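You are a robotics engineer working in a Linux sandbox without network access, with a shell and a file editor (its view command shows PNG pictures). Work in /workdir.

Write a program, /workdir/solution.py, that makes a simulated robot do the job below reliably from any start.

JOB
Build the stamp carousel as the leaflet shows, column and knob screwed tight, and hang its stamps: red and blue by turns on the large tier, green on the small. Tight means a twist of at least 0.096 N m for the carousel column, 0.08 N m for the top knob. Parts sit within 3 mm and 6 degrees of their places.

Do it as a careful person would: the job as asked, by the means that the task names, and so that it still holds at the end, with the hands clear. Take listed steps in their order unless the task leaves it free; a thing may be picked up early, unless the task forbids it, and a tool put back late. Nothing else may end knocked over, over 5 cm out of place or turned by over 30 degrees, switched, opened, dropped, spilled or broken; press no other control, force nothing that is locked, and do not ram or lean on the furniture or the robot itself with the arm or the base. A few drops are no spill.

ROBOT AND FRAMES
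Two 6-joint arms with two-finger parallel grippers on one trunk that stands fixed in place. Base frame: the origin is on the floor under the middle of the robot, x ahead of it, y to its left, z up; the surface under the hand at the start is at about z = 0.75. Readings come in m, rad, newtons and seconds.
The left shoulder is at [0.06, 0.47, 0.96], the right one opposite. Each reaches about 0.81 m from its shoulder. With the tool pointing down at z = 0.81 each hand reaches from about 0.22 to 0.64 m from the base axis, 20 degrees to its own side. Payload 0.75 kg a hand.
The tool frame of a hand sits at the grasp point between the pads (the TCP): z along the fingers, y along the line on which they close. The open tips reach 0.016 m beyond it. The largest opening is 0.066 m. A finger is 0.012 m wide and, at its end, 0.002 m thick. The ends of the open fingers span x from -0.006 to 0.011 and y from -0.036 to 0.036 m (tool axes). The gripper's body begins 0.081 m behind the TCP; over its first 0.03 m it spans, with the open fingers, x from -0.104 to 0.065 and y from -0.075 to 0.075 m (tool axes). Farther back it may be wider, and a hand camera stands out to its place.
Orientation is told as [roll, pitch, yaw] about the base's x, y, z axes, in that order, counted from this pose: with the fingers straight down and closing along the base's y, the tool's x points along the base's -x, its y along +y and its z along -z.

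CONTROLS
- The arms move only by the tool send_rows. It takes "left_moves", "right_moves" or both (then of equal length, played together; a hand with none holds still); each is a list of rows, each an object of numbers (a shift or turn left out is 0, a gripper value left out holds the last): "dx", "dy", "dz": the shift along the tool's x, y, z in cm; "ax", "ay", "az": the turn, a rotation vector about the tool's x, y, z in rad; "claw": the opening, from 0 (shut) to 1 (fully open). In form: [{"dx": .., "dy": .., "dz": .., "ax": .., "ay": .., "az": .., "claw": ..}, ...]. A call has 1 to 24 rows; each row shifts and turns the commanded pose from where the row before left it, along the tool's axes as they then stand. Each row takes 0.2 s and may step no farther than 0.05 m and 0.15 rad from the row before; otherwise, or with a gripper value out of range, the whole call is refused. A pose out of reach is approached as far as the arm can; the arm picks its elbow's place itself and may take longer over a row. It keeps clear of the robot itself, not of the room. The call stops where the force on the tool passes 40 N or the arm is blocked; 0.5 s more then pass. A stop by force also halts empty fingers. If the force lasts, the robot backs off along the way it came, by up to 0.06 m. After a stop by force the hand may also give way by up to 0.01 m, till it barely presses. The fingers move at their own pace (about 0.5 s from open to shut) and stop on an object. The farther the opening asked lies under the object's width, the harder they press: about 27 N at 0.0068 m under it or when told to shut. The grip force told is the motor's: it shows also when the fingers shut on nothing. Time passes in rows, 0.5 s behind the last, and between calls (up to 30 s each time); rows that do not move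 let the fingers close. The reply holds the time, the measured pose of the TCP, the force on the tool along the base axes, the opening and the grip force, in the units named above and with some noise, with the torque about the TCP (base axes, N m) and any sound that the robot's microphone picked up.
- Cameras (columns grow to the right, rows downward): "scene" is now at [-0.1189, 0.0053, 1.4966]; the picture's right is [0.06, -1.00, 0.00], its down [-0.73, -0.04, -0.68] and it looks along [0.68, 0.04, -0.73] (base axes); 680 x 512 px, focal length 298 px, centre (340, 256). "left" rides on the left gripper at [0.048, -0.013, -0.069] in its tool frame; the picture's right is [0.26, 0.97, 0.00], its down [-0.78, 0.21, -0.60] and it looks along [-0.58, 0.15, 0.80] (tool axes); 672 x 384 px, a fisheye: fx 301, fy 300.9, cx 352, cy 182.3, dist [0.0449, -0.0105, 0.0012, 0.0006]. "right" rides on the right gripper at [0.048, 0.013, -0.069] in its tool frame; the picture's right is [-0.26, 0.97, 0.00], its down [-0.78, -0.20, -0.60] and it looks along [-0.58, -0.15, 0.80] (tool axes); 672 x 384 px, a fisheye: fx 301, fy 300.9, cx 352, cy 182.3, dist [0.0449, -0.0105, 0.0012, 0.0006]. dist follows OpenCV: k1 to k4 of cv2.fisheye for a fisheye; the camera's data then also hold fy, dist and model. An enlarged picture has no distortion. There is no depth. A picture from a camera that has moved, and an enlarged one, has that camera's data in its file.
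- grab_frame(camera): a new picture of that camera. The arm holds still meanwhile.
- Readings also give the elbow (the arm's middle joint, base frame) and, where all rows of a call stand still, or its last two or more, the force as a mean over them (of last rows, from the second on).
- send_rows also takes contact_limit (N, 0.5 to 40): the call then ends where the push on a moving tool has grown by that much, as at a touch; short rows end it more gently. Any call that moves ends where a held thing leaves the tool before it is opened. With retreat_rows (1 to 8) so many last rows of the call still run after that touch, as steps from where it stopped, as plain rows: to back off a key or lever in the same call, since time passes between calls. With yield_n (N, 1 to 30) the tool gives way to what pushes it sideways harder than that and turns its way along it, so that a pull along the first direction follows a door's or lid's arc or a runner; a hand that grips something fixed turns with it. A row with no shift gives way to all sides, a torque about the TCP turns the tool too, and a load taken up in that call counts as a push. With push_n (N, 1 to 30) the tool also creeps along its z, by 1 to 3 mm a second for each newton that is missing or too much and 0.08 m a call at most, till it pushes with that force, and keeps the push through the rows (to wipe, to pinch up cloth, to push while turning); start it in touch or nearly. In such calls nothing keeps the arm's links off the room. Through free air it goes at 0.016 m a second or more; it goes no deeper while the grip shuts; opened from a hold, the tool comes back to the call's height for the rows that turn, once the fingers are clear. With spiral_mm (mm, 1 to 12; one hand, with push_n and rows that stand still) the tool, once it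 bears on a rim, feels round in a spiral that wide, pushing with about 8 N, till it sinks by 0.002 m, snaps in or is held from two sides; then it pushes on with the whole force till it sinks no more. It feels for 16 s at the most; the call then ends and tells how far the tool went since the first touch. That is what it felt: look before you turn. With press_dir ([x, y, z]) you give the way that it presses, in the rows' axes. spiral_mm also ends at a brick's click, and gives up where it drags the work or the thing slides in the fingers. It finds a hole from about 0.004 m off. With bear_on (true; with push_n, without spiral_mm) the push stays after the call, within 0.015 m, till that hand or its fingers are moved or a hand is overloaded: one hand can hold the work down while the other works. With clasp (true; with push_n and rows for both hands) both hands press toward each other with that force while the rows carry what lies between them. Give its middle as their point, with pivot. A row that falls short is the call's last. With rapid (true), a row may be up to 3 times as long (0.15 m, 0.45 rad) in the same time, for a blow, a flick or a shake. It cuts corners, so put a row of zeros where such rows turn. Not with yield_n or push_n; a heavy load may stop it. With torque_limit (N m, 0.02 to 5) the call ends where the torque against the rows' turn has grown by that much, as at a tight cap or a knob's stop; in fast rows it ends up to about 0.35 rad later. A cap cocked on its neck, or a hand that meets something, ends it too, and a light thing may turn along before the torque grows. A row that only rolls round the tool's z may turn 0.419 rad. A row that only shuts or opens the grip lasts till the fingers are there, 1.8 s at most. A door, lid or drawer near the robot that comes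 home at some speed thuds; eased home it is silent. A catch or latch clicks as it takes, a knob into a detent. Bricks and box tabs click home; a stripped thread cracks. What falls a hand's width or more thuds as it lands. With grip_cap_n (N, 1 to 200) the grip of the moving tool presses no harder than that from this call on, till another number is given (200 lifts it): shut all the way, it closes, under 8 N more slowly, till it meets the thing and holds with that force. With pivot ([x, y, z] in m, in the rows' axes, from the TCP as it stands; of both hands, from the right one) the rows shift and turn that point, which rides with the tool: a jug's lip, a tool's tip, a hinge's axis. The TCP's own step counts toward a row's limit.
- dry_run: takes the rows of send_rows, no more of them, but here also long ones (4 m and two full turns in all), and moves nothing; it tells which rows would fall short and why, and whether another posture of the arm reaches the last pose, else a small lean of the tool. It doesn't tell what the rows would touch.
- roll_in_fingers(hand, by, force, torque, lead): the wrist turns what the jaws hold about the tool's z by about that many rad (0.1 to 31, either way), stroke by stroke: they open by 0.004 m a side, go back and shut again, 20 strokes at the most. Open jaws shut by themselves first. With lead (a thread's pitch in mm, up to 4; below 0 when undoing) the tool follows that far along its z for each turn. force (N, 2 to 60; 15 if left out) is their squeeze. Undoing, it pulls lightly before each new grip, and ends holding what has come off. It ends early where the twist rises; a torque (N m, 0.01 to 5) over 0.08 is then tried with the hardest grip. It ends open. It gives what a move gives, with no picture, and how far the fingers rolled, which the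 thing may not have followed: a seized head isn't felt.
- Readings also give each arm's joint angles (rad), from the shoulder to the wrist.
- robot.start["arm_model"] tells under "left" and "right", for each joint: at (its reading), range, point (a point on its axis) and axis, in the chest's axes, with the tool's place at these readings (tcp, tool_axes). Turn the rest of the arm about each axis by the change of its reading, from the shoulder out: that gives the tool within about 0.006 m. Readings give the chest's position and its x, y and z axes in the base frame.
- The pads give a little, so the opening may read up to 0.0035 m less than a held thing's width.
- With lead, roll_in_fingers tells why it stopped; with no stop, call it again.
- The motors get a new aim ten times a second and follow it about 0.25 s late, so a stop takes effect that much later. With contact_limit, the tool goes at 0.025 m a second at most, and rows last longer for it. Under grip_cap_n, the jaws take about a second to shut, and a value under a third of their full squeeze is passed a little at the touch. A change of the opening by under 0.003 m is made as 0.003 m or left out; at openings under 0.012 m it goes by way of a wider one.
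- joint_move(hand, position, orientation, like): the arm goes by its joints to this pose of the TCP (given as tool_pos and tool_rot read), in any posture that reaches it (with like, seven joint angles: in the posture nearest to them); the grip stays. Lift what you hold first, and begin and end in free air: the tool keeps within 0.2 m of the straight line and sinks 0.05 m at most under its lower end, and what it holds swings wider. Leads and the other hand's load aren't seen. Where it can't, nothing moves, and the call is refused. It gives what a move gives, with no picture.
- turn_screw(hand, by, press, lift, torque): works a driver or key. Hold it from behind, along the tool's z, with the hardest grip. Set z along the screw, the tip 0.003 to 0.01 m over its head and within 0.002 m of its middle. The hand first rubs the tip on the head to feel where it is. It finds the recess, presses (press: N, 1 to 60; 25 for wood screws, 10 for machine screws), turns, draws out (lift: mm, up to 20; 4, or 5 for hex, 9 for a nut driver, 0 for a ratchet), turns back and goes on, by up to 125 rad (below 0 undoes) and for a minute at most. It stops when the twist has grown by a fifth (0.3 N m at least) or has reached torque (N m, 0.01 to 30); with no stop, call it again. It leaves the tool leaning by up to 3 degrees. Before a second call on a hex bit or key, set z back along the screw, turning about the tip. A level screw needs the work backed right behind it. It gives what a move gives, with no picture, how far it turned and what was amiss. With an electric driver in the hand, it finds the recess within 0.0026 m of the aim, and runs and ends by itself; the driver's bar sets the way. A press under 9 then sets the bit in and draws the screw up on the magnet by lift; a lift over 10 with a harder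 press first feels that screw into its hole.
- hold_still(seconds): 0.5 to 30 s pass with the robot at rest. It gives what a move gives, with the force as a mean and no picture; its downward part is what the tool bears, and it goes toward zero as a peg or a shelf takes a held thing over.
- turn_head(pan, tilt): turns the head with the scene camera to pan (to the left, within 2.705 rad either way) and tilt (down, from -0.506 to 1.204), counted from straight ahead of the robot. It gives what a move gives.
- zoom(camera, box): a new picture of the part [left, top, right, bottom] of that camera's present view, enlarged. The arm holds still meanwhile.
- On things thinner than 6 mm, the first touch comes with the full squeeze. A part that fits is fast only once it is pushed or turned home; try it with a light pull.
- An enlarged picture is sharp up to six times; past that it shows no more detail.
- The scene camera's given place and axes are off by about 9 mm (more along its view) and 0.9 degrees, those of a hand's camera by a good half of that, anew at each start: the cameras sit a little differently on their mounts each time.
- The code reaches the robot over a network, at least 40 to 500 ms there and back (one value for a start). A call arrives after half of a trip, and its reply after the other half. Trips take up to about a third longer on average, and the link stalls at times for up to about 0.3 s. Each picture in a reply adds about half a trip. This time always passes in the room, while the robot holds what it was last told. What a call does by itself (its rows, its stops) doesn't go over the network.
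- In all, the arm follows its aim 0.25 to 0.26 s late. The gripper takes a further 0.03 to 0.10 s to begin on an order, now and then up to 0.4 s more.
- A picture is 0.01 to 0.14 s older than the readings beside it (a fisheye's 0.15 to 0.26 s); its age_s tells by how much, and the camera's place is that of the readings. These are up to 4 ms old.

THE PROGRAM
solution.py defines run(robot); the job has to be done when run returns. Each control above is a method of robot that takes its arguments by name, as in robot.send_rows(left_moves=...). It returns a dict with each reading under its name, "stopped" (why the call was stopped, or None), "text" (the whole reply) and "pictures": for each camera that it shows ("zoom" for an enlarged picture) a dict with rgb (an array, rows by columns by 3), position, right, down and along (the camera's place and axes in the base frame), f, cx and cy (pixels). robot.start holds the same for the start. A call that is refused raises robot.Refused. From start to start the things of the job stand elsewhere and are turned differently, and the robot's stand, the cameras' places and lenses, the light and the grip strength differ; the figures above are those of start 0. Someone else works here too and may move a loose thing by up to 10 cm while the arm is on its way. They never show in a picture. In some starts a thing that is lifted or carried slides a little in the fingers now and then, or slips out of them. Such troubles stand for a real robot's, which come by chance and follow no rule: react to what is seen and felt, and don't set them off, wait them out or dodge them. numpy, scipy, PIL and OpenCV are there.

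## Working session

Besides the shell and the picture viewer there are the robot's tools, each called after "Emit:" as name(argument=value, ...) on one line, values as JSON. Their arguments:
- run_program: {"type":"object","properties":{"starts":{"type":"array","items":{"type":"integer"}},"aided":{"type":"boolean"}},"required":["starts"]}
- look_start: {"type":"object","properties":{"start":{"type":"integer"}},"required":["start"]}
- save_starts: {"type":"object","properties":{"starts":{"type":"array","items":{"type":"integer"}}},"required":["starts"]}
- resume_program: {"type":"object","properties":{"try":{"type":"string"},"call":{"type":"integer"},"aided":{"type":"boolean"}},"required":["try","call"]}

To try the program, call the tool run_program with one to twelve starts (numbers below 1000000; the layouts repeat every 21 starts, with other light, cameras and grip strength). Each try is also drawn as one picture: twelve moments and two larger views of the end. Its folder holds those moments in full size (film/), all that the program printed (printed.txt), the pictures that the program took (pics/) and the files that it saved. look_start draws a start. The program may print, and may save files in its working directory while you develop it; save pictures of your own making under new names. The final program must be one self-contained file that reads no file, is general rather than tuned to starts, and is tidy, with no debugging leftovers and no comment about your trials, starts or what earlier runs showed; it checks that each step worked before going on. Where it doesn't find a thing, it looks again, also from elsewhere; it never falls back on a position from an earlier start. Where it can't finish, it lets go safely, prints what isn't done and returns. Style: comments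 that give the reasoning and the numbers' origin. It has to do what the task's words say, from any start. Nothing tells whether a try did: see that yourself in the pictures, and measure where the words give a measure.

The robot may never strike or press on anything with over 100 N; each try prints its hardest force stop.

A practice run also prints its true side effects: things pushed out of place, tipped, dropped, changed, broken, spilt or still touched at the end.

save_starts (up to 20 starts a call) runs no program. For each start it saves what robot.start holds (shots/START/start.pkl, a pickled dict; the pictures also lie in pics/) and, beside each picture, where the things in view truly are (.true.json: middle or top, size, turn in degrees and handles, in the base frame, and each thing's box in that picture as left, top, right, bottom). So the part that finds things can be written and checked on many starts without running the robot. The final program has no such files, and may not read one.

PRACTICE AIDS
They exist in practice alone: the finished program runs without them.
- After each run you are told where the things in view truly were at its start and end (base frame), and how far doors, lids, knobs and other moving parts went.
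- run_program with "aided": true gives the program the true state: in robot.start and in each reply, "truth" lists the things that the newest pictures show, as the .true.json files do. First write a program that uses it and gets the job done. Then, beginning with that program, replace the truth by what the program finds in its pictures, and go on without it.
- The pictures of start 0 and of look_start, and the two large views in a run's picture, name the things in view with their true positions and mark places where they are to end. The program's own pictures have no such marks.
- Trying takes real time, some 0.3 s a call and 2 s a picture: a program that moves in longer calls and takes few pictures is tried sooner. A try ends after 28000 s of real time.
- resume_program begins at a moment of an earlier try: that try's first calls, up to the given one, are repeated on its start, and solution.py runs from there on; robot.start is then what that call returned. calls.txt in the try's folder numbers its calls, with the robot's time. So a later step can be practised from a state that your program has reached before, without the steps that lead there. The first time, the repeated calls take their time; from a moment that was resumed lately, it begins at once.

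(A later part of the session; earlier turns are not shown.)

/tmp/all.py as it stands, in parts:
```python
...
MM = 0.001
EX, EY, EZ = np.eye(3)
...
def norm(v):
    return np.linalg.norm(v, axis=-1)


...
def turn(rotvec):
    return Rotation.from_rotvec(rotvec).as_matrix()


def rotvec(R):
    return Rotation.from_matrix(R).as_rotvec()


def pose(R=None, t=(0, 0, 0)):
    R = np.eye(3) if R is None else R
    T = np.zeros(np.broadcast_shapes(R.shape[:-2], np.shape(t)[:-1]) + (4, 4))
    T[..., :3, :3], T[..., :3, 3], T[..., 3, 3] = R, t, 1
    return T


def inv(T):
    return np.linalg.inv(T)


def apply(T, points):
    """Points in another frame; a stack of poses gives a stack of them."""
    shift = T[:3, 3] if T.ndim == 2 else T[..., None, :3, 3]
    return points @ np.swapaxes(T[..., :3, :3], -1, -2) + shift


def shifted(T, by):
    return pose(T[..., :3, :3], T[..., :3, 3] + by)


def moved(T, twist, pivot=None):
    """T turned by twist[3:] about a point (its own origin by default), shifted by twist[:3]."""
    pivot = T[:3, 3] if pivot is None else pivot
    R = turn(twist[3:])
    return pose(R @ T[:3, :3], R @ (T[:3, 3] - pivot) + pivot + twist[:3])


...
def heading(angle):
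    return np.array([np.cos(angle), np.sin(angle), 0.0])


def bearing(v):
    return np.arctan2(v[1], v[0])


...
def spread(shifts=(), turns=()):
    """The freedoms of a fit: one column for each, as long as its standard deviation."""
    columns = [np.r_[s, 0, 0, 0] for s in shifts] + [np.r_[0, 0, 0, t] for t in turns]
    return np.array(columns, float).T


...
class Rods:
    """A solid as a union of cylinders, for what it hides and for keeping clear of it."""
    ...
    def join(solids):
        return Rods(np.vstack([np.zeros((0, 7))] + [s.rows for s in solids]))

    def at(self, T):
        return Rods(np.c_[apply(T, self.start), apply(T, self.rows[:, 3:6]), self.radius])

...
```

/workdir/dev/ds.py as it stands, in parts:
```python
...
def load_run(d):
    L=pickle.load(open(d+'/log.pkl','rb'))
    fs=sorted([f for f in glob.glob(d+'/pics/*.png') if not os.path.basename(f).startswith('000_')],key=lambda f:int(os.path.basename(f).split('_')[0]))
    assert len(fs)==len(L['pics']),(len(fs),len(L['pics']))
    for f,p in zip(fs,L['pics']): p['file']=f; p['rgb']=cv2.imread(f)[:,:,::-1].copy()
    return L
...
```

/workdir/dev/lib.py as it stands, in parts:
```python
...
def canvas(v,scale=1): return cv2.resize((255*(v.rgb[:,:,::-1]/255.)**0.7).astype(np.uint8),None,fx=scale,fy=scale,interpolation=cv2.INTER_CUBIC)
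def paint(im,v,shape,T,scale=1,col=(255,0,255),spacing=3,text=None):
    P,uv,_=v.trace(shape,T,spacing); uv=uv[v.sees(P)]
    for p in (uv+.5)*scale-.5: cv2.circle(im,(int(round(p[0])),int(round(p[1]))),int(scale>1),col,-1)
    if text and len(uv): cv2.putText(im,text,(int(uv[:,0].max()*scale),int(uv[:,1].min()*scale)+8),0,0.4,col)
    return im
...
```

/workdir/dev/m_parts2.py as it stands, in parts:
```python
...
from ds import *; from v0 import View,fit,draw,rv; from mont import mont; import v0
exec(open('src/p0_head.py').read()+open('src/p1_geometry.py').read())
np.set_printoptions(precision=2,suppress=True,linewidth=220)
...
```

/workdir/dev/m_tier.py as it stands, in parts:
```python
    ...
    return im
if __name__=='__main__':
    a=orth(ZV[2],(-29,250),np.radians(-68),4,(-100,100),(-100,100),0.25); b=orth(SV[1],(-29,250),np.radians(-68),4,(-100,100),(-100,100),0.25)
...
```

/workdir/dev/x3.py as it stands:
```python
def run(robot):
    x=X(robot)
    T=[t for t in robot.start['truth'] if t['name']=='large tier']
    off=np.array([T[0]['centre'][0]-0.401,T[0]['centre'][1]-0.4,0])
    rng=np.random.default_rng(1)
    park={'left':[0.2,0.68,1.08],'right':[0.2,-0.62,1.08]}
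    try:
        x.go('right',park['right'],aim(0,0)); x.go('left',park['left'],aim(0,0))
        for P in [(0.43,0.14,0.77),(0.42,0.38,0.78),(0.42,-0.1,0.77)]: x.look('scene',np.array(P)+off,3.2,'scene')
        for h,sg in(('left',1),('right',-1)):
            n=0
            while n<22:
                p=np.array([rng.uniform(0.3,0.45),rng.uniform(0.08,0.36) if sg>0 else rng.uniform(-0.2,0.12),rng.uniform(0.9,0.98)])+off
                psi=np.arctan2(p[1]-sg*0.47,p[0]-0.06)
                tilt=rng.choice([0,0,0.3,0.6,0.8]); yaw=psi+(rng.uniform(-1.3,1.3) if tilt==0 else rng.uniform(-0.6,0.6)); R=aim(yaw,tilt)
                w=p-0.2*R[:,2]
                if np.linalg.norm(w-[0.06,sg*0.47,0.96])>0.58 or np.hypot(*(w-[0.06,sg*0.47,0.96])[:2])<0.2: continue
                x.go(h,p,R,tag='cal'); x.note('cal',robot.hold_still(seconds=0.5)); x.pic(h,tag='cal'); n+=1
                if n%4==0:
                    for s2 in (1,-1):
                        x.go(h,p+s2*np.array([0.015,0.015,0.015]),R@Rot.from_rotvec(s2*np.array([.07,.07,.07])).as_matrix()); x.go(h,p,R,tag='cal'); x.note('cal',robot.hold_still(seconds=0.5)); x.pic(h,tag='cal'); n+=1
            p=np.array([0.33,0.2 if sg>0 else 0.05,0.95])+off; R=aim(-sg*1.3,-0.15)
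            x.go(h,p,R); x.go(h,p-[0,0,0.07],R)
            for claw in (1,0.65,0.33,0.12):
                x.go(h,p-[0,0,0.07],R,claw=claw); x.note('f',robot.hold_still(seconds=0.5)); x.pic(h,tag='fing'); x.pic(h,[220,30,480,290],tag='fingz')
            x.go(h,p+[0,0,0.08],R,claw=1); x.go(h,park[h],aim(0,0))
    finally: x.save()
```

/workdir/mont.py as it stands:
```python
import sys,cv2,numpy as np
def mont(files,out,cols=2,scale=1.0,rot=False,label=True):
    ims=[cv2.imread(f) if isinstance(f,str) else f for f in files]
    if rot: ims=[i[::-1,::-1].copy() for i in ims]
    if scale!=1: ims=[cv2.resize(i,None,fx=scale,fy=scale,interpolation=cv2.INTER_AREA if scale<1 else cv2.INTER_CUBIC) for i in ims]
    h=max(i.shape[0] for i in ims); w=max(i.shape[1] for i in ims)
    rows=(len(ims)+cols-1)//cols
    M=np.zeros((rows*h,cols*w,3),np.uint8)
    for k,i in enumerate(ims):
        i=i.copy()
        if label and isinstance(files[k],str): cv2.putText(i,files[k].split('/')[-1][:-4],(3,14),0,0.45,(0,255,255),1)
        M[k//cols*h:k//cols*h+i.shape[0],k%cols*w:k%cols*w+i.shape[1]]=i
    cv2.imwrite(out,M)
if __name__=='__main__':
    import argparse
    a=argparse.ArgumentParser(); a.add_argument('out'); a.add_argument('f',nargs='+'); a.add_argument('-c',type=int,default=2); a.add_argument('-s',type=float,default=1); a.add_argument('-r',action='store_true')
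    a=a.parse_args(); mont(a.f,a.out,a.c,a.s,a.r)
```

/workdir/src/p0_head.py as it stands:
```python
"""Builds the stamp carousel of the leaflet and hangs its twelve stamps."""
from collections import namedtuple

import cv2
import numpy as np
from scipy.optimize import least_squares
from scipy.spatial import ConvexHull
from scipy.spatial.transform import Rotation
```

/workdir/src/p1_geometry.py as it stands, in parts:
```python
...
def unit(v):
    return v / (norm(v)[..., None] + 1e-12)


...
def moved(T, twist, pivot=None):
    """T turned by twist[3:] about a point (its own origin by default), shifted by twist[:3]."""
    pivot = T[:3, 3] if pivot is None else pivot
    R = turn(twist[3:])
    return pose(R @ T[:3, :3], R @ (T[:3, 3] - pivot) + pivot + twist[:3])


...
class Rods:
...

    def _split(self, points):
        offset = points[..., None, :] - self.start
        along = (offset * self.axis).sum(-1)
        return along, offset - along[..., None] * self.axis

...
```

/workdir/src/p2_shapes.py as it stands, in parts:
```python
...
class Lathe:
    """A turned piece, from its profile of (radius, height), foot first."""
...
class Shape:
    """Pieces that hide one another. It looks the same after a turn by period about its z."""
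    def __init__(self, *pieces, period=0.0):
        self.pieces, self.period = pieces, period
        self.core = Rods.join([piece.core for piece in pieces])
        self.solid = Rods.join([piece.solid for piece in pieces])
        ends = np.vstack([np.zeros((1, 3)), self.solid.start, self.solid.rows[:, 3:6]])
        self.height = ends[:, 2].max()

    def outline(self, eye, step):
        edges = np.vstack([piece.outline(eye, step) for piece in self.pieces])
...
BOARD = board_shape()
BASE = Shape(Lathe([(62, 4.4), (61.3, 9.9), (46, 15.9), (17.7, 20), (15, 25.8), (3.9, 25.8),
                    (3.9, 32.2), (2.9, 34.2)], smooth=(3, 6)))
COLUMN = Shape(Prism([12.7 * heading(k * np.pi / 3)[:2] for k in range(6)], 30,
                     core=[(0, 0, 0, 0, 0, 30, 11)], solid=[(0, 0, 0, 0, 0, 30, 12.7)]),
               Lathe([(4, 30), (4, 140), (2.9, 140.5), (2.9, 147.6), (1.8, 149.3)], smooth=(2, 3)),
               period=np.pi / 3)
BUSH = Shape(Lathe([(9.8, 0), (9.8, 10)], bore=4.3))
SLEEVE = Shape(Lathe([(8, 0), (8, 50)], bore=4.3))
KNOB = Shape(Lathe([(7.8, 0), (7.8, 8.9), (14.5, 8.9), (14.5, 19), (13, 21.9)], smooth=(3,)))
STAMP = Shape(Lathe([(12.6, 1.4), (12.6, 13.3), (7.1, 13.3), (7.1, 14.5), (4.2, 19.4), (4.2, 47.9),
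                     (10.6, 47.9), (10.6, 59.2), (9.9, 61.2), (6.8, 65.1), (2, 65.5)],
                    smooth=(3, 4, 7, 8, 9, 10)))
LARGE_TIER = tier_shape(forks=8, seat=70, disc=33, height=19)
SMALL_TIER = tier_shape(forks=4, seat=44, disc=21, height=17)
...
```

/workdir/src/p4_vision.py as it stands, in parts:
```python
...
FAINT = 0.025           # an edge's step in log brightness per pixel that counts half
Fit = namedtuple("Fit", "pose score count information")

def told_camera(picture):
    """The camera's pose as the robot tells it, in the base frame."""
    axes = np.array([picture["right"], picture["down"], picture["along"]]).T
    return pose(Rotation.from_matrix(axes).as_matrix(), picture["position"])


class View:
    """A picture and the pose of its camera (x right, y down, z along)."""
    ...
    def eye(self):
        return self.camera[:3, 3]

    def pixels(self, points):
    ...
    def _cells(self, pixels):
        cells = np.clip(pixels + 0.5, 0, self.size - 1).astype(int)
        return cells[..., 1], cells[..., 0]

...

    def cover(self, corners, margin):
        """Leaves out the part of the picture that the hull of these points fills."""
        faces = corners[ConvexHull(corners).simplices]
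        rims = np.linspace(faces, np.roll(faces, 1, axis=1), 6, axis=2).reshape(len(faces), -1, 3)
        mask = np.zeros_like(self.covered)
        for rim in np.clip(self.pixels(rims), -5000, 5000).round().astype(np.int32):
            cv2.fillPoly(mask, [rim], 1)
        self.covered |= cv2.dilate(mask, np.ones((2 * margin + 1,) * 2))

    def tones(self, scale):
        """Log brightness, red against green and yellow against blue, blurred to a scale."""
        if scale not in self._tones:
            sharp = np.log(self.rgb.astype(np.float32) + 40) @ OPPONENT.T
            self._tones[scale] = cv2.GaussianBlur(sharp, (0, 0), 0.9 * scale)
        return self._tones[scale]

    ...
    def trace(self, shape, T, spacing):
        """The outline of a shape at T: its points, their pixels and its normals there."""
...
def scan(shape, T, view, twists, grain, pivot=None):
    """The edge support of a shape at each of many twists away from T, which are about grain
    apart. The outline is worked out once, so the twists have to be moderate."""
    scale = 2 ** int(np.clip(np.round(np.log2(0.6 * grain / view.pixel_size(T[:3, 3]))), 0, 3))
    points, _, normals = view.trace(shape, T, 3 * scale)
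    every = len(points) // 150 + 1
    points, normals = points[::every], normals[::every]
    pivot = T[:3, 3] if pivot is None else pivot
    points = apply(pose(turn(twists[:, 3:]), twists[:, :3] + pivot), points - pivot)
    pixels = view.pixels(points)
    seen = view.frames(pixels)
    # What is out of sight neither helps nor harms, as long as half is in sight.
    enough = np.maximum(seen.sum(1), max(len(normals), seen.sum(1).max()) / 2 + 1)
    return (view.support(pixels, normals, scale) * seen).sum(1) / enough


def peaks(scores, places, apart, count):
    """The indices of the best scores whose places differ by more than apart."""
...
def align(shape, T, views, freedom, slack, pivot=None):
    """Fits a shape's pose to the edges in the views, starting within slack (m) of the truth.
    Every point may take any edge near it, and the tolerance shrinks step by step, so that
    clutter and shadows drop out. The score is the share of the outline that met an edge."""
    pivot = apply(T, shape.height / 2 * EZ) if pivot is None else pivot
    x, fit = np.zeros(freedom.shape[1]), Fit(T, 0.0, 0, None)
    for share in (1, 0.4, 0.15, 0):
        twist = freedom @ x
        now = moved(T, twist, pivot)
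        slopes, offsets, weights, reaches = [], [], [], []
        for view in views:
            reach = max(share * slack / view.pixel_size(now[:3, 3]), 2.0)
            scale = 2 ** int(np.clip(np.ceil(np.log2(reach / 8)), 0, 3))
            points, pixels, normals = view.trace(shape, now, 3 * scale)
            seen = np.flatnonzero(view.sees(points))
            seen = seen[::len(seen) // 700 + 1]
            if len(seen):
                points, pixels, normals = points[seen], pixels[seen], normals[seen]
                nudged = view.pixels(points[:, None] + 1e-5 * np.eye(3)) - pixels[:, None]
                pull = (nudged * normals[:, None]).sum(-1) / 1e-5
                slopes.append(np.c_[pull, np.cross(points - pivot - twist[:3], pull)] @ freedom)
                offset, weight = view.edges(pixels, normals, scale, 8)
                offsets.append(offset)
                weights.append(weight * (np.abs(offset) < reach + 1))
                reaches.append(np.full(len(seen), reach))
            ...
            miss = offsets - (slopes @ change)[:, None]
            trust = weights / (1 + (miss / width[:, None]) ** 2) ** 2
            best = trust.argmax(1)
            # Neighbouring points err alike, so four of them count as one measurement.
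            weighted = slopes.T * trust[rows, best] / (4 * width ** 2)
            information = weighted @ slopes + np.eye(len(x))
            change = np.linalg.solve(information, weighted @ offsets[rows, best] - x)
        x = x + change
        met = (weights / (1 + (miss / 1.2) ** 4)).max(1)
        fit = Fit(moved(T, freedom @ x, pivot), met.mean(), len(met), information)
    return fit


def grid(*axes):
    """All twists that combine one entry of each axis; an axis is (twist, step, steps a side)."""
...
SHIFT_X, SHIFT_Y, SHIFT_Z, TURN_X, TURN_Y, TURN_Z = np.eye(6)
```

View /tmp/a.png

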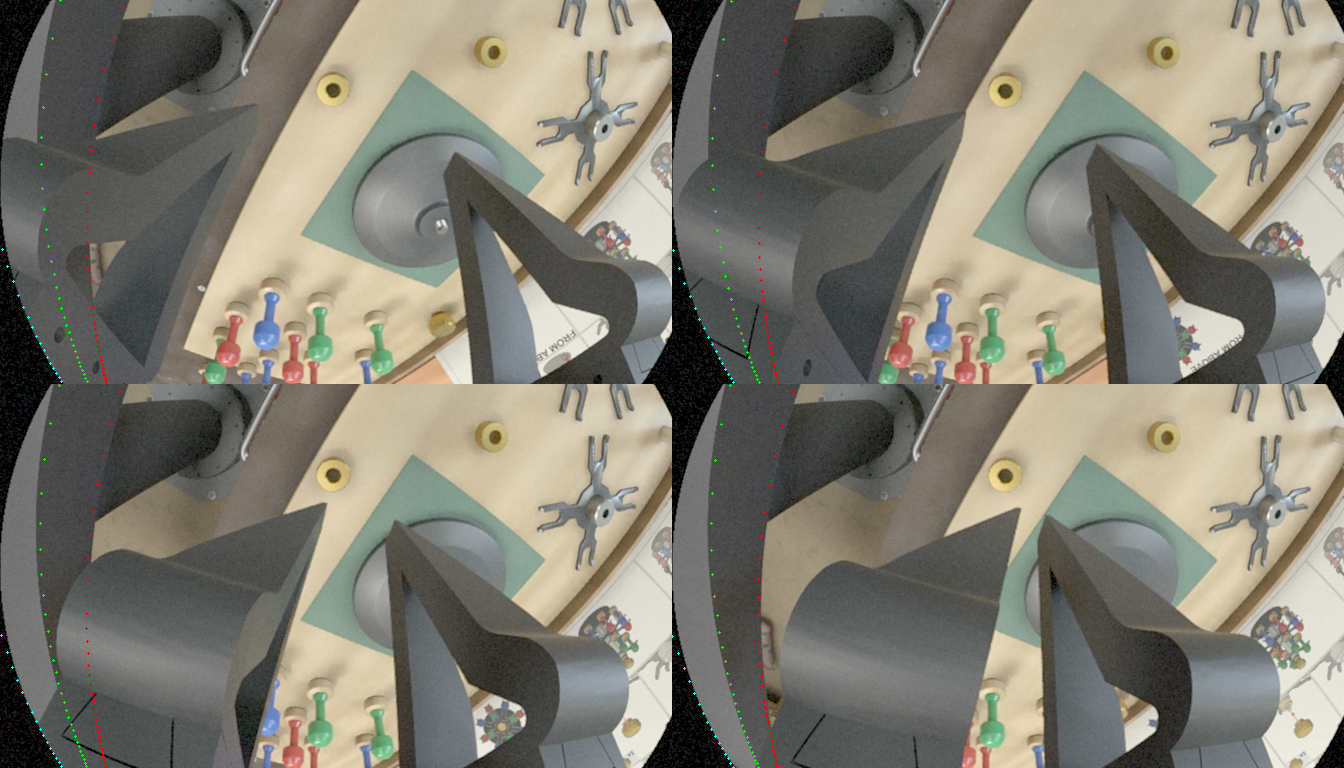

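```bash
cd /workdir && python3 - <<'E'
s=open('src/p4_vision.py').read()
s=s.replace('''        slopes, offsets, weights, reaches = [], [], [], []
''','''        slopes, offsets, weights, reaches, whole = [], [], [], [], []
''')
s=s.replace('''            seen = seen[::len(seen) // 700 + 1]
''','''            every = len(seen) // 700 + 1
            seen = seen[::every]
            whole.append(len(points) / every)
''')
s=s.replace('''    clutter and shadows drop out. The score is the share of the outline that met an edge."""''','''    clutter and shadows drop out. The score is the share of the seen outline that met an edge."""''')
s=s.replace("met.mean(), len(met), information)","met.mean(), len(met) / max(whole), information)")
s=s.replace('Fit = namedtuple("Fit", "pose score count information")','Fit = namedtuple("Fit", "pose score seen information")')
s=s.replace("Fit(T, 0.0, 0, None)","Fit(T, 0.0, 0.0, None)")
s=s.replace("    x, fit = np.zeros(freedom.shape[1]), Fit(T, 0.0, 0.0, None)\n","    x = np.zeros(freedom.shape[1])\n")
s=s.replace('''        met = (weights / (1 + (miss / 1.2) ** 4)).max(1)
        fit = Fit(moved(T, freedom @ x, pivot), met.mean(), len(met) / max(whole), information)
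    return fit
''','''    met = (weights / (1 + (miss / 1.2) ** 4)).max(1)
    return Fit(moved(T, freedom @ x, pivot), met.mean(), len(met) / max(whole), information)
''')
s=s.replace('''    def cover(self, corners, margin):''','''    def colour(self, points):
        """The median of red against green and of yellow against blue at these points."""
        return np.median(self.tones(1)[self._cells(self.pixels(points))][:, 1:], axis=0)

    def cover(self, corners, margin):''')
open('src/p4_vision.py','w').write(s)
s=open('src/p2_shapes.py').read()
s=s.replace("BUSH = Shape(Lathe([(9.8, 0), (9.8, 10)]","BUSH = Shape(Lathe([(10, 0), (10, 10)]")
open('src/p2_shapes.py','w').write(s)
E
cat > src/p5_parts.py <<'E'


# --------------------------------------------------------------------------------------
# The loose parts, and how to find them on the board or on the table round it.
# --------------------------------------------------------------------------------------
BOARD_BOX = np.array([(-125, -345, -12), (156, 345, 0)]) * MM
SEARCHED = np.array([(-200, -540), (200, 540)]) * MM     # the board and what lies within reach
RESTING = spread([EX * 4 * MM, EY * 4 * MM], [EZ * 0.15])


def ground(points):
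    """The height of the board or table under these points."""
    low, high = BOARD_BOX
    on_board = ((points[..., :2] > low[:2]) & (points[..., :2] < high[:2])).all(-1)
    return np.where(on_board, 0.0, low[2])


class Kind:
    """A sort of part. It is gripped at the height grip, where it is width wide. On its side,
    its middle lies at the height lying, and its top end droops by an angle."""

    def __init__(self, name, shape, grip, width, lying=None, droop=0.0, hue=None, twin_ends=False):
        self.name, self.shape, self.hue, self.twin_ends = name, shape, hue, twin_ends
        self.grip, self.width = grip * MM, width * MM
        self.middle = shape.height / 2 * EZ
        self.rests = [np.eye(4)]
        if lying:
            self.rests.append(pose(turn(EY * (np.pi / 2 + droop)), lying * MM * EZ)
                              @ pose(t=-self.middle))

    def turns(self, rest, grain):
        """The turns about the vertical at which it has to be tried."""
        upright = rest[2, 2] > 0.9
        period = self.shape.period if upright else np.pi * (1 if self.twin_ends else 2)
        arm = self.shape.solid.radius.max() * 2.5 if upright else max(self.shape.height / 2, 0.01)
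        return np.linspace(0, period, int(period * arm / grain) + 1, endpoint=False)

    def painted(self, view, T):
        """Whether what the view shows at T has this kind's colour."""
        if self.hue is None:
            return True
        points = apply(T, np.linspace(self.grip - 4 * MM, self.grip + 4 * MM, 5)[:, None] * EZ)
        points = grid((SHIFT_X, 3 * MM, 1), (SHIFT_Y, 3 * MM, 1))[:, None, :3] + points
        colour = view.colour(points.reshape(-1, 3))
        return colour @ heading(self.hue)[:2] > max(0.85 * norm(colour), 0.2)


def stamp_kind(name, hue):
    return Kind(name + " stamp", STAMP, 54, 21.2, lying=11.7, droop=0.04, hue=np.radians(hue))


KINDS = {kind.name: kind for kind in (
    Kind("large tier", LARGE_TIER, 12, 24),
    Kind("small tier", SMALL_TIER, 11, 24),
    Kind("column", COLUMN, 100, 8, lying=8, droop=0.067),
    stamp_kind("red", 27), stamp_kind("blue", 250), stamp_kind("green", 165),
    Kind("knob", KNOB, 14, 29, lying=14.5, hue=np.radians(72)),
    Kind("bush", BUSH, 5.5, 20, lying=10, twin_ends=True, hue=np.radians(72)),
    Kind("sleeve", SLEEVE, 30, 16, lying=8, twin_ends=True))}


def clearest(views, point):
    """The view that has the point nearest its middle."""
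    return min(views, key=lambda view: np.abs(view.pixels(point) / view.size - 0.5).max())


def search(kind, rest, views, low, high, count):
    """Fits of a part that rests between the corners low and high, the best first."""
    grain = 5 * MM if kind.shape.solid.radius.max() > 20 * MM else 2.5 * MM
    cell = grid((SHIFT_X, grain, int(0.03 / grain)), (SHIFT_Y, grain, int(0.03 / grain)))
    turns = kind.turns(rest, grain)
    scores, poses = [], []
    for x in np.arange(low[0], high[0], 0.06) + 0.03:
        for y in np.arange(low[1], high[1], 0.06) + 0.03:
            middle = np.array([x, y, 0])
            view = clearest(views, middle)
            cell[:, 2] = ground(middle + cell[:, :3])
            for angle in turns:
                T = pose(turn(angle * EZ), middle) @ rest
                support = scan(kind.shape, T, view, cell, grain)
                for k in peaks(support, cell[:, :2], 0.012, 2):
                    if kind.painted(view, shifted(T, cell[k, :3])):
                        scores.append(support[k])
                        poses.append(shifted(T, cell[k, :3]))
    if not scores:
        return []
    places = apply(np.array(poses), kind.middle[None])[:, 0]
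    fits = [align(kind.shape, poses[k], [clearest(views, places[k])], RESTING, 1.2 * grain)
            for k in peaks(np.array(scores), places, 0.008, count)]
    return sorted(fits, key=merit, reverse=True)


def merit(fit):
    """A fit's score, cut down where less than 70 % of the outline was in sight."""
    return fit.score * min(1.0, fit.seen / 0.7)
E
cat > /tmp/t.py <<'E'
exec(open('/workdir/dev/lib.py').read())
B=pickle.load(open('/tmp/boards.pkl','rb'))
PLAT=np.array([(x,y,.833) for x in(0.05,.18) for y in(-.6,.6)]+[(0.1,0,.82)])
TN={'brass bush':'bush','spacer sleeve':'sleeve'}
def views(n):
    L=load_run(f'runs/005_start{n}'); V=[View(p,told_camera(p)) for p in L['pics'][1:]]
    for v in V: v.cover(PLAT+[.016,0,0],1)
    f=align(BOARD,pose(t=B[n][:3,3]),V,spread(np.eye(3)*.015,np.eye(3)*.03),.015); T=inv(f.pose)
    for v in V: v.camera=T@v.camera; v.covered[:]=0; v.cover(apply(T,PLAT),1); v.screen=BASE.core
    tr={}
    for p in L['pics']:
        for t in p['truth']: tr[tuple(t['centre'])]=t
    lt=[t for t in tr.values() if t['name']=='large tier'][0]; O=np.array([lt['centre'][0]+.029,lt['centre'][1]-.25,.762])
    return V,[(TN.get(t['name'],t['name'].replace(' round','')),np.array(t['centre'])-O,t['tilt']) for t in tr.values()]+[('column',np.array([.1135,.3143,.075]),0),('knob',np.array([.112,-.112,.011]),0)],f
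if __name__=='__main__':
  for n in map(int,sys.argv[1:]):
    V,tr,f=views(n); print('==',n,round(f.score,2),np.degrees(rotvec(f.pose[:3,:3])))
    for name,k in KINDS.items():
        t=time.time(); mine=[x for x in tr if x[0]==name]; out=[]
        for rest in k.rests[:1+any(x[2]>45 for x in mine)]:
            F=search(k,rest,V,*SEARCHED,10 if 'stamp' in name or 'tier' in name else 20); false=[]
            for f in F:
                c=apply(f.pose,k.middle); d=min(norm(c-x[1]) if (x[2]>45)==(rest[2,2]<.5) else 9 for x in mine)
                if d<.006: out.append(f'{merit(f):.2f}({d*1e3:.1f})'); 
                else: false.append(f'{merit(f):.2f}@{c[0]*1e3:.0f},{c[1]*1e3:.0f}')
                if d<.006:
                    for v in V: v.screen=Rods.join([v.screen,k.shape.core.at(f.pose)])
            out.append('| F '+' '.join(false[:2]))
        v=clearest(V,mine[0][1]); col=v.colour(np.array([mine[0][1]+EZ*(k.grip-k.middle[2])]))
        print(f'{name:12s}{len(mine)} {time.time()-t:4.1f}s',*out,f' hue {np.degrees(bearing(col)):.0f} {norm(col):.2f}' if k.hue else '')
E
cp /tmp/t.py dev/t_survey.py; (python3 /tmp/t.py 0 3 7 > /tmp/o1 &  python3 /tmp/t.py 2 12 19 > /tmp/o2; wait); cat /tmp/o1 /tmp/o2
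```

```text
== 0 0.94 [ 0.49 -0.34  0.85]
large tier  1  6.4s 0.87(0.6) | F 0.42@-30,241 0.37@-20,253 
small tier  1  6.3s 0.88(0.6) | F 0.42@182,-84 0.39@153,96 
column      1 16.7s 0.77(0.4) | F 0.56@103,308 0.55@130,326 
red stamp   4  1.0s 0.91(0.5) 0.88(0.3) 0.87(0.4) 0.87(0.4) | F 0.35@70,-377 0.35@73,-426  hue 30 0.98
blue stamp  4  1.0s 0.87(0.3) 0.86(0.3) 0.85(0.3) 0.83(0.5) | F 0.54@216,-369 0.46@91,-218  hue -115 0.65
green stamp 3 74.3s 0.90(0.3) 0.82(0.6) | F 0.89@-21,-142 0.46@15,-140 0.76(1.4) | F 0.57@-9,-142 0.43@99,-127  hue 165 0.64
knob        1  0.9s 0.86(0.1) | F 0.61@-85,-400 0.51@-10,207  hue 74 0.65
bush        2  0.7s 0.95(0.4) 0.92(0.3) | F 0.57@-6,177 0.57@214,81  hue 72 0.46
sleeve      1  0.8s 0.86(0.2) | F 0.54@14,-145 0.49@216,-113 
== 3 0.93 [-0.32  0.41 -0.46]
large tier  1  6.5s 0.88(0.6) | F 0.44@-22,250 0.43@-29,240 
small tier  1  7.2s 0.90(0.6) | F 0.49@-38,265 0.46@190,-110 
column      1 18.6s 0.82(0.7) | F 0.69@119,319 0.65@219,-123 
red stamp   4  1.1s 0.92(0.5) 0.91(0.5) 0.90(0.4) 0.85(0.3) | F 0.47@-70,-204 0.45@130,-241  hue 31 0.99
blue stamp  4  1.1s 0.92(0.4) 0.90(0.4) 0.89(0.3) 0.85(0.3) | F 0.51@221,-369 0.51@208,-367  hue -110 0.44
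green stamp 3  1.2s 0.92(0.4) 0.90(0.5) 0.89(0.6) | F 0.92@-21,-142 0.89@98,-343  hue 156 0.60
knob        1  0.9s | F 0.88@118,-116 0.64@212,57  hue 72 0.83
bush        2  0.7s 0.96(0.3) 0.95(0.4) | F 0.64@-103,280 0.59@-3,172  hue 67 0.51
sleeve      1 20.6s | F 0.58@-28,46 0.54@-12,-139 | F 0.77@162,-164 0.76@151,-163 
== 7 0.82 [ 0.54  1.29 -0.24]
large tier  1  5.8s 0.82(4.2) | F 0.35@-30,241 0.32@174,150 
small tier  1  7.3s 0.81(2.6) | F 0.44@186,21 0.41@166,121 
column      1 22.5s 0.66(3.0) | F 0.53@208,7 0.52@104,311 
red stamp   4  1.2s 0.86(3.5) 0.81(4.4) 0.76(5.8) 0.70(5.8) | F 0.53@219,143 0.43@192,0  hue 28 1.01
blue stamp  4  1.2s 0.85(3.2) 0.81(4.7) 0.79(5.4) | F 0.81@-93,-142 0.41@203,-479  hue -118 0.86
green stamp 3  1.2s 0.85(3.8) 0.83(3.4) | F 0.78@-43,-133 0.59@-125,-242  hue 173 0.69
knob        1  0.9s | F 0.89@106,-100 0.52@53,-247  hue 75 0.58
bush        2  0.7s 0.91(4.8) 0.88(0.5) | F 0.57@-10,177 0.53@210,39  hue 63 0.37
sleeve      1  0.9s 0.74(2.9) | F 0.47@-116,-244 0.45@-33,-67 
== 2 0.94 [ 0.3   0.66 -0.05]
large tier  1  6.6s 0.88(0.6) | F 0.49@-35,242 0.40@155,81 
small tier  1  7.0s 0.88(0.6) | F 0.53@166,166 0.48@166,180 
column      1 16.7s 0.57(0.9) | F 0.58@185,-203 0.57@149,-202 
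red stamp   4  1.1s 0.92(0.4) 0.91(0.4) 0.89(0.6) 0.88(0.4) | F 0.54@208,57 0.33@156,-217  hue 29 1.01
blue stamp  4  1.1s 0.92(0.3) 0.90(0.3) 0.89(0.4) 0.88(0.4) | F 0.47@14,-200 0.46@202,-368  hue -115 0.65
green stamp 3  1.1s 0.91(0.4) 0.90(0.6) 0.89(0.4) | F 0.91@-29,-157 0.57@98,-328  hue 169 0.66
knob        1  0.8s | F 0.96@126,-19 0.60@81,-326  hue 68 0.36
bush        2  6.5s 0.94(0.4) | F 0.68@-61,177 0.66@157,256 0.81(1.7) | F 0.75@213,-213 0.74@133,409  hue 74 0.63
sleeve      1  0.7s 0.82(0.4) | F 0.63@95,378 0.51@-18,-154 
== 12 0.79 [-0.45  1.85 -0.07]
large tier  1  5.2s | F 0.74@-35,249 0.41@-39,241 
small tier  1  6.0s 0.77(4.3) | F 0.49@-36,250 0.42@192,-120 
column      1 18.5s 0.61(4.3) | F 0.50@221,56 0.48@119,324 
red stamp   4  1.0s 0.66(5.4) | F 0.76@-29,-200 0.74@-77,-214  hue 31 1.11
blue stamp  4 80.2s 0.79(5.5) | F 0.75@-96,-141 0.74@-26,-245 0.74(4.7) | F 0.53@218,-394 0.47@-48,-140  hue -120 0.86
green stamp 3  1.1s 0.79(4.6) 0.78(5.6) | F 0.72@-52,-131 0.70@-84,-288  hue 169 0.75
knob        1  0.8s | F 0.86@119,-108 0.57@71,-308  hue 76 0.75
bush        2  0.6s 0.92(2.2) | F 0.96@-47,115 0.60@-79,-214  hue 63 0.43
sleeve      1  0.8s 0.29(3.7) | F 0.51@-117,-342 0.50@-56,232 
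== 19 0.93 [-0.19  0.94 -0.28]
large tier  1  6.2s 0.84(0.6) | F 0.43@-34,243 0.37@-21,248 
small tier  1  7.7s 0.85(0.6) | F 0.40@147,170 0.39@-30,250 
column      1 21.3s 0.73(0.4) | F 0.62@101,307 0.56@121,319 
red stamp   4  1.1s 0.89(0.3) 0.87(0.5) 0.87(0.3) 0.86(0.3) | F 0.47@99,-291 0.40@80,-282  hue 31 0.75
blue stamp  4  1.3s 0.88(0.3) 0.87(0.3) 0.85(0.5) 0.84(0.6) | F 0.40@217,-363 0.38@220,-384  hue -112 0.47
green stamp 3  1.1s 0.88(0.3) 0.85(0.4) 0.82(0.5) | F 0.85@-75,-140 0.37@63,-346  hue 164 0.59
knob        1  0.9s | F 0.88@107,-100 0.60@45,-332  hue 75 0.60
bush        2  0.7s 0.90(0.4) 0.80(0.4) | F 0.69@143,306 0.56@-103,281  hue 66 0.33
sleeve      1  1.0s 0.88(0.3) | F 0.47@-21,-66 0.46@3,254 
```

```bash
cd /workdir && cat > /tmp/t.py <<'E'
__name__='x'; exec(open('/workdir/dev/t_survey.py').read()); ims=[]
V,tr,f=views(7); im=paint(canvas(V[1]),V[1],BOARD,np.eye(4),spacing=5); im[V[1].covered>0,2]=120; ims.append(im)
V,tr,f=views(3); print([x for x in tr if x[0]=='sleeve']); ims.append(canvas(V[0]))
V,tr,f=views(2); ims.append(canvas(V[0])); V,tr,f=views(12); ims.append(canvas(V[0]))
mont(ims,'/tmp/a.png',2)
E
python3 /tmp/t.py
```

```text
[('sleeve', array([ 0.11,  0.37, -0.01]), 90)]
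```

View /tmp/a.png

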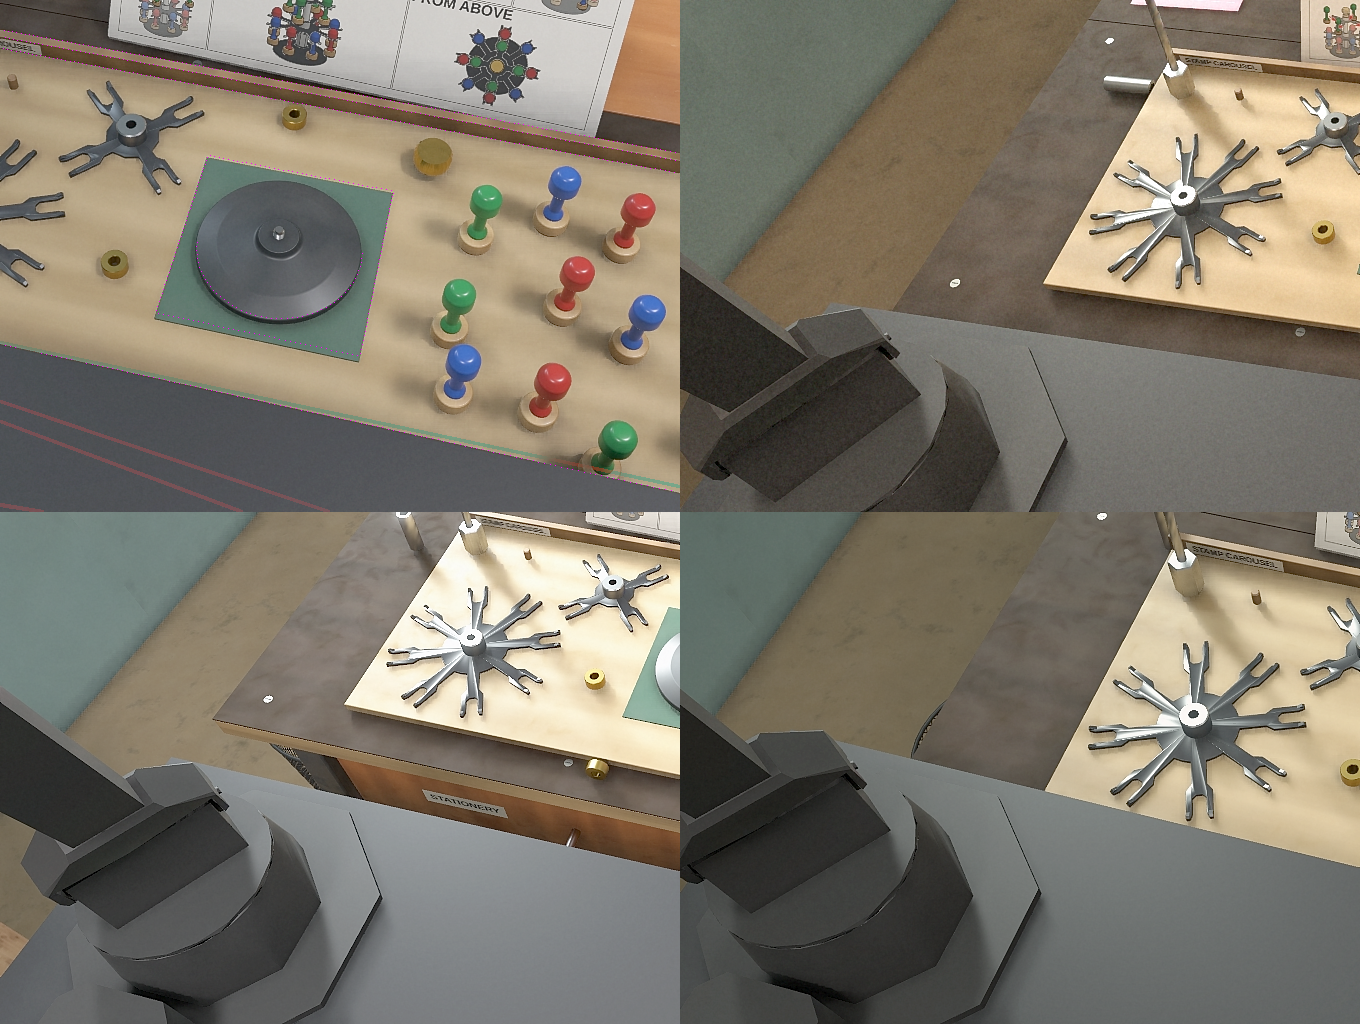

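```bash
cd /workdir && python3 - <<'E'
s=open('src/p4_vision.py').read()
a=s.index('    def colour(self'); b=s.index('    def tones(')
s=s[:a]+'''    def colour(self, points):
        """Red against green and yellow against blue where these points appear."""
        return self.tones(2)[self._cells(self.pixels(points))][..., 1:]

    def cover(self, bodies, margin):
        """Leaves out what convex bodies, each given by its corners, fill in the picture."""
        mask = np.zeros_like(self.covered)
        for corners in np.clip(self.pixels(bodies), -20000, 20000).round().astype(np.int32):
            cv2.fillConvexPoly(mask, cv2.convexHull(corners), 1)
        self.covered |= cv2.dilate(mask, np.ones((2 * margin + 1,) * 2))

    def discount(self, shape, T):
        """Leaves out the edges of a known thing, so that they can't pass for another's."""
        mask = np.zeros_like(self.covered)
        mask[self._cells(self.trace(shape, T, 1)[1])] = 1
        self.covered |= cv2.dilate(mask, np.ones((5, 5)))

'''+s[b:]
s=s.replace('''    pivot = T[:3, 3] if pivot is None else pivot
    points = apply(pose(turn(twists[:, 3:]), twists[:, :3] + pivot), points - pivot)
    pixels = view.pixels(points)
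''','''    if twists[:, 3:].any():
        pivot = T[:3, 3] if pivot is None else pivot
        points = (points - pivot) @ turn(-twists[:, 3:]) + pivot
    pixels = view.pixels(points + twists[:, None, :3])
''')
s=s.replace("max(len(normals), seen.sum(1).max()) / 2 + 1","len(normals) / 2 + 1")
open('src/p4_vision.py','w').write(s)
s=open('src/p1_geometry.py').read()
s=s.replace('''    def _split(self, points):''','''    def corners(self, sides=8):
        """For each cylinder the corners of a prism in it."""
        across = unit(np.cross(self.axis, [0.36, 0.48, 0.8]))[:, None]
        angles = np.arange(sides)[:, None] * 2 * np.pi / sides
        ring = np.cos(angles) * across + np.sin(angles) * np.cross(self.axis[:, None], across)
        ring = ring * self.radius[:, None, None]
        return np.hstack([self.start[:, None] + ring, self.rows[:, None, 3:6] + ring])

    def _split(self, points):''')
open('src/p1_geometry.py','w').write(s)
s=open('src/p0_head.py').read().replace('from scipy.spatial import ConvexHull\n',''); open('src/p0_head.py','w').write(s)
s=open('src/p2_shapes.py').read()
s=s.replace('''        self.height = ends[:, 2].max()
''','''        self.height = ends[:, 2].max()
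        self.radius = max([0, *(norm(self.solid.rows[:, 3:5]) + self.solid.radius)])
''')
s=s.replace('''               period=np.pi / 3)''','''               period=np.pi / 3)''')
open('src/p2_shapes.py','w').write(s)
s=open('src/p5_parts.py').read()
a=s.index('    def turns(self'); b=s.index('def stamp_kind')
s=s[:a]+'''    def trials(self, rest):
        """How finely to try its place, and the turns about the vertical to try it at."""
        upright = rest[2, 2] > 0.9
        period = self.shape.period if upright else np.pi * (1 if self.twin_ends else 2)
        arm = max(self.shape.radius, 0 if upright else self.shape.height / 2)
        grain = (5 if arm > 0.05 else 2.5) * MM
        return grain, np.linspace(0, period, int(period * arm / grain / 1.6) + 1, endpoint=False)

    def painted(self, view, points):
        """Whether the view shows this kind's colour at these points, within 32 degrees of hue."""
        if self.hue is None:
            return np.ones(len(points), bool)
        colour = view.colour(points)
        return colour @ heading(self.hue)[:2] > np.maximum(0.85 * norm(colour), 0.2)


'''+s[b:]
s=s.replace(", hue=np.radians(72))",")").replace('stamp_kind("red", 27), stamp_kind("blue", 250)','stamp_kind("red", 25), stamp_kind("blue", 245)')
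a=s.index('def search(')
s=s[:a]+'''def search(kind, rest, views, cells, count):
    """Fits of a part that rests in squares of 6 cm round these points, the best first."""
    grain, turns = kind.trials(rest)
    square = grid((SHIFT_X, grain, round(0.03 / grain)), (SHIFT_Y, grain, round(0.03 / grain)))
    scores, poses = [], []
    for middle in cells:
        view = clearest(views, middle)
        square[:, 2] = ground(middle + square[:, :3])
        for angle in turns:
            T = pose(turn(angle * EZ), middle) @ rest
            shifts = square[kind.painted(view, apply(T, kind.grip * EZ) + square[:, :3])]
            if len(shifts):
                support = scan(kind.shape, T, view, shifts, grain)
                for k in peaks(support, shifts[:, :2], 0.012, 2):
                    scores.append(support[k])
                    poses.append(shifted(T, shifts[k, :3]))
    if not scores:
        return []
    places = apply(np.array(poses), kind.middle[None])[:, 0]
    fits = [align(kind.shape, poses[k], [clearest(views, places[k])], RESTING, 1.2 * grain)
            for k in peaks(np.array(scores), places, 0.008, count)]
    return sorted(fits, key=merit, reverse=True)


def merit(fit):
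    """A fit's score, cut down where less than 70 % of the outline was in sight."""
    return fit.score * min(1.0, fit.seen / 0.7)
'''
s=s.replace('''SEARCHED = np.array([(-200, -540), (200, 540)]) * MM     # the board and what lies within reach
''','''# The squares that are searched: the board and the table before and beside it.
CELLS = np.array([(x, y, 0) for x in range(-185, 176, 60) for y in range(-510, 511, 60)
                  if x < 150 or abs(y) > 350]) * MM
''')
open('src/p5_parts.py','w').write(s)
s=open('dev/t_survey.py').read()
s=s.replace("PLAT=np.array([(x,y,.833) for x in(0.05,.18) for y in(-.6,.6)]+[(0.1,0,.82)])","PLAT=np.array([[(x,y,.833) for x in(0.05,.18) for y in(-.6,.6)]])")
s=s.replace("v.screen=BASE.core","v.cover(BASE.solid.corners(24),1); v.discount(BOARD,np.eye(4))").replace("*SEARCHED","CELLS")
s=s.replace("for v in V: v.screen=Rods.join([v.screen,k.shape.core.at(f.pose)])","for v in V: v.cover(k.shape.solid.at(f.pose).corners(),1)").replace("if d<.006:\n                    for","if d<.006 or merit(f)>.8:\n                    for")
s=s.replace("col=v.colour(np.array([mine[0][1]+EZ*(k.grip-k.middle[2])]))","col=v.colour(mine[0][1]+EZ*(k.grip-k.middle[2]))")
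s=s.replace("        print(f'{name:12s}","        if 'stamp' not in name and 'tier' not in name or n==12: print(f'{name:12s}")
open('dev/t_survey.py','w').write(s)
E
(python3 dev/t_survey.py 0 3 7 14 16 > /tmp/o1 &  python3 dev/t_survey.py 2 12 19 5 9 > /tmp/o2; wait); cat /tmp/o1 /tmp/o2
```

```text
== 0 0.94 [ 0.49 -0.34  0.85]
column      1  4.7s 0.61(3.5) | F 0.45@124,322 0.44@15,-142 
knob        1  0.6s 0.87(0.2) | F 0.49@-122,36 0.36@69,-428 
bush        2  0.4s 0.95(0.4) 0.92(0.3) | F 0.56@139,247 0.53@196,-409 
sleeve      1  0.6s 0.85(0.5) | F 0.63@-208,-254 0.55@100,244 
== 3 0.93 [-0.32  0.41 -0.46]
column      1  4.5s 0.69(3.4) | F 0.60@101,306 0.59@119,319 
knob        1  0.6s | F 0.87@119,-116 0.40@-118,27 
bush        2  0.5s 0.96(0.3) 0.95(0.4) | F 0.49@114,-102 0.47@-50,106 
sleeve      1  9.6s | F 0.38@63,269 0.33@76,280 0.78(1.8) | F 0.45@-92,265 0.42@-106,268 
== 7 0.94 [ 0.48 -0.42 -0.3 ]
column      1  5.2s 0.51(1.2) | F 0.47@146,-133 0.46@131,16 
knob        1  0.7s | F 0.90@107,-100 0.46@123,9 
bush        2  0.5s 0.93(0.2) 0.88(0.3) | F 0.55@198,-495 0.51@204,-479 
sleeve      1  0.6s 0.78(0.4) | F 0.49@135,367 0.44@136,347 
== 14 0.93 [0.08 0.14 0.14]
column      1  4.7s | F 0.51@-32,-256 0.44@-101,-333 
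knob        1  0.7s | F 0.91@107,-100 0.48@-51,109 
bush        2  0.5s 0.96(0.4) 0.91(0.6) | F 0.58@-190,-263 0.51@104,-88 
sleeve      1  0.7s | F 0.52@-201,328 0.51@-204,-339 
== 16 0.94 [ 0.78  0.3  -0.13]
column      1  5.0s 0.57(3.7) | F 0.58@143,-201 0.52@104,308 
knob        1  0.5s | F 0.89@107,-100 0.44@95,-101 
bush        2  3.1s 0.93(0.4) | F 0.56@198,-494 0.49@-132,-51 0.77(1.1) | F 0.66@148,420 0.63@-199,541 
sleeve      1  0.6s 0.84(0.5) | F 0.59@147,415 0.48@205,-500 
== 2 0.94 [ 0.3   0.66 -0.05]
column      1  4.7s 0.38(0.8) | F 0.58@142,-202 0.57@130,-201 
knob        1  0.6s | F 0.95@126,-19 0.51@-141,71 
bush        2  3.4s 0.94(0.4) | F 0.60@-132,82 0.54@-194,-278 | F 0.89@-200,306 0.84@-194,-259 
sleeve      1  0.7s 0.82(0.4) | F 0.50@117,398 0.50@80,365 
== 12 0.93 [-0.48 -0.64 -0.08]
large tier  1  2.9s 0.90(0.6) | F 0.44@-20,250 0.43@-29,241 
small tier  1  3.9s 0.89(0.6) | F 0.34@146,86 0.32@197,-495 
column      1  5.2s 0.47(0.9) | F 0.53@146,-103 0.48@129,-103 
red stamp   4  0.2s 0.91(0.3) 0.91(0.3) 0.81(0.5) 0.81(0.3) | F 0.47@-99,-346 0.41@-34,-200  hue 31 0.93
blue stamp  4  2.4s 0.91(0.3) 0.90(0.4) 0.88(0.3) | F 0.44@206,-368 0.43@191,-496 0.74(0.8) | F 0.45@189,-516 0.44@-41,-140  hue -116 0.64
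green stamp 3  0.2s 0.89(0.3) 0.89(0.4) 0.88(0.4) | F 0.93@-44,-131 0.47@-37,-132  hue 167 0.62
knob        1  0.6s 0.40(6.0) | F 0.90@120,-108 0.34@-49,109 
bush        2  0.5s 0.96(0.5) 0.88(0.5) | F 0.47@140,272 0.46@-50,107 
sleeve      1  0.5s | F 0.36@200,-498 0.35@201,-363 
== 19 0.93 [-0.21  0.86 -0.29]
column      1  4.8s 0.71(3.2) | F 0.57@101,306 0.54@123,320 
knob        1  0.5s | F 0.88@107,-100 0.48@96,-99 
bush        2  0.5s 0.90(0.5) 0.81(0.3) | F 0.44@97,300 0.44@122,363 
sleeve      1  0.6s 0.88(0.3) | F 0.59@143,382 0.46@114,361 
== 5 0.93 [-0.02  0.18  0.18]
column      1  4.8s 0.71(1.7) | F 0.59@140,326 0.58@-212,407 
knob        1  0.8s | F 0.93@125,-107 0.68@-208,380 
bush        2  0.7s 0.89(0.3) 0.81(0.7) | F 0.75@-71,482 0.74@-146,482 
sleeve      1  0.7s 0.80(0.6) | F 0.69@-209,370 0.63@-172,455 
== 9 0.93 [ 0.09  0.24 -0.32]
column      1  5.2s 0.76(0.8) | F 0.46@138,328 0.43@88,300 
knob        1  0.6s | F 0.90@132,-54 0.48@118,-54 
bush        2  0.5s 0.92(0.2) 0.85(0.5) | F 0.76@-195,382 0.55@198,-495 
sleeve      1  0.6s 0.82(0.2) | F 0.79@-212,359 0.55@-211,313 
```

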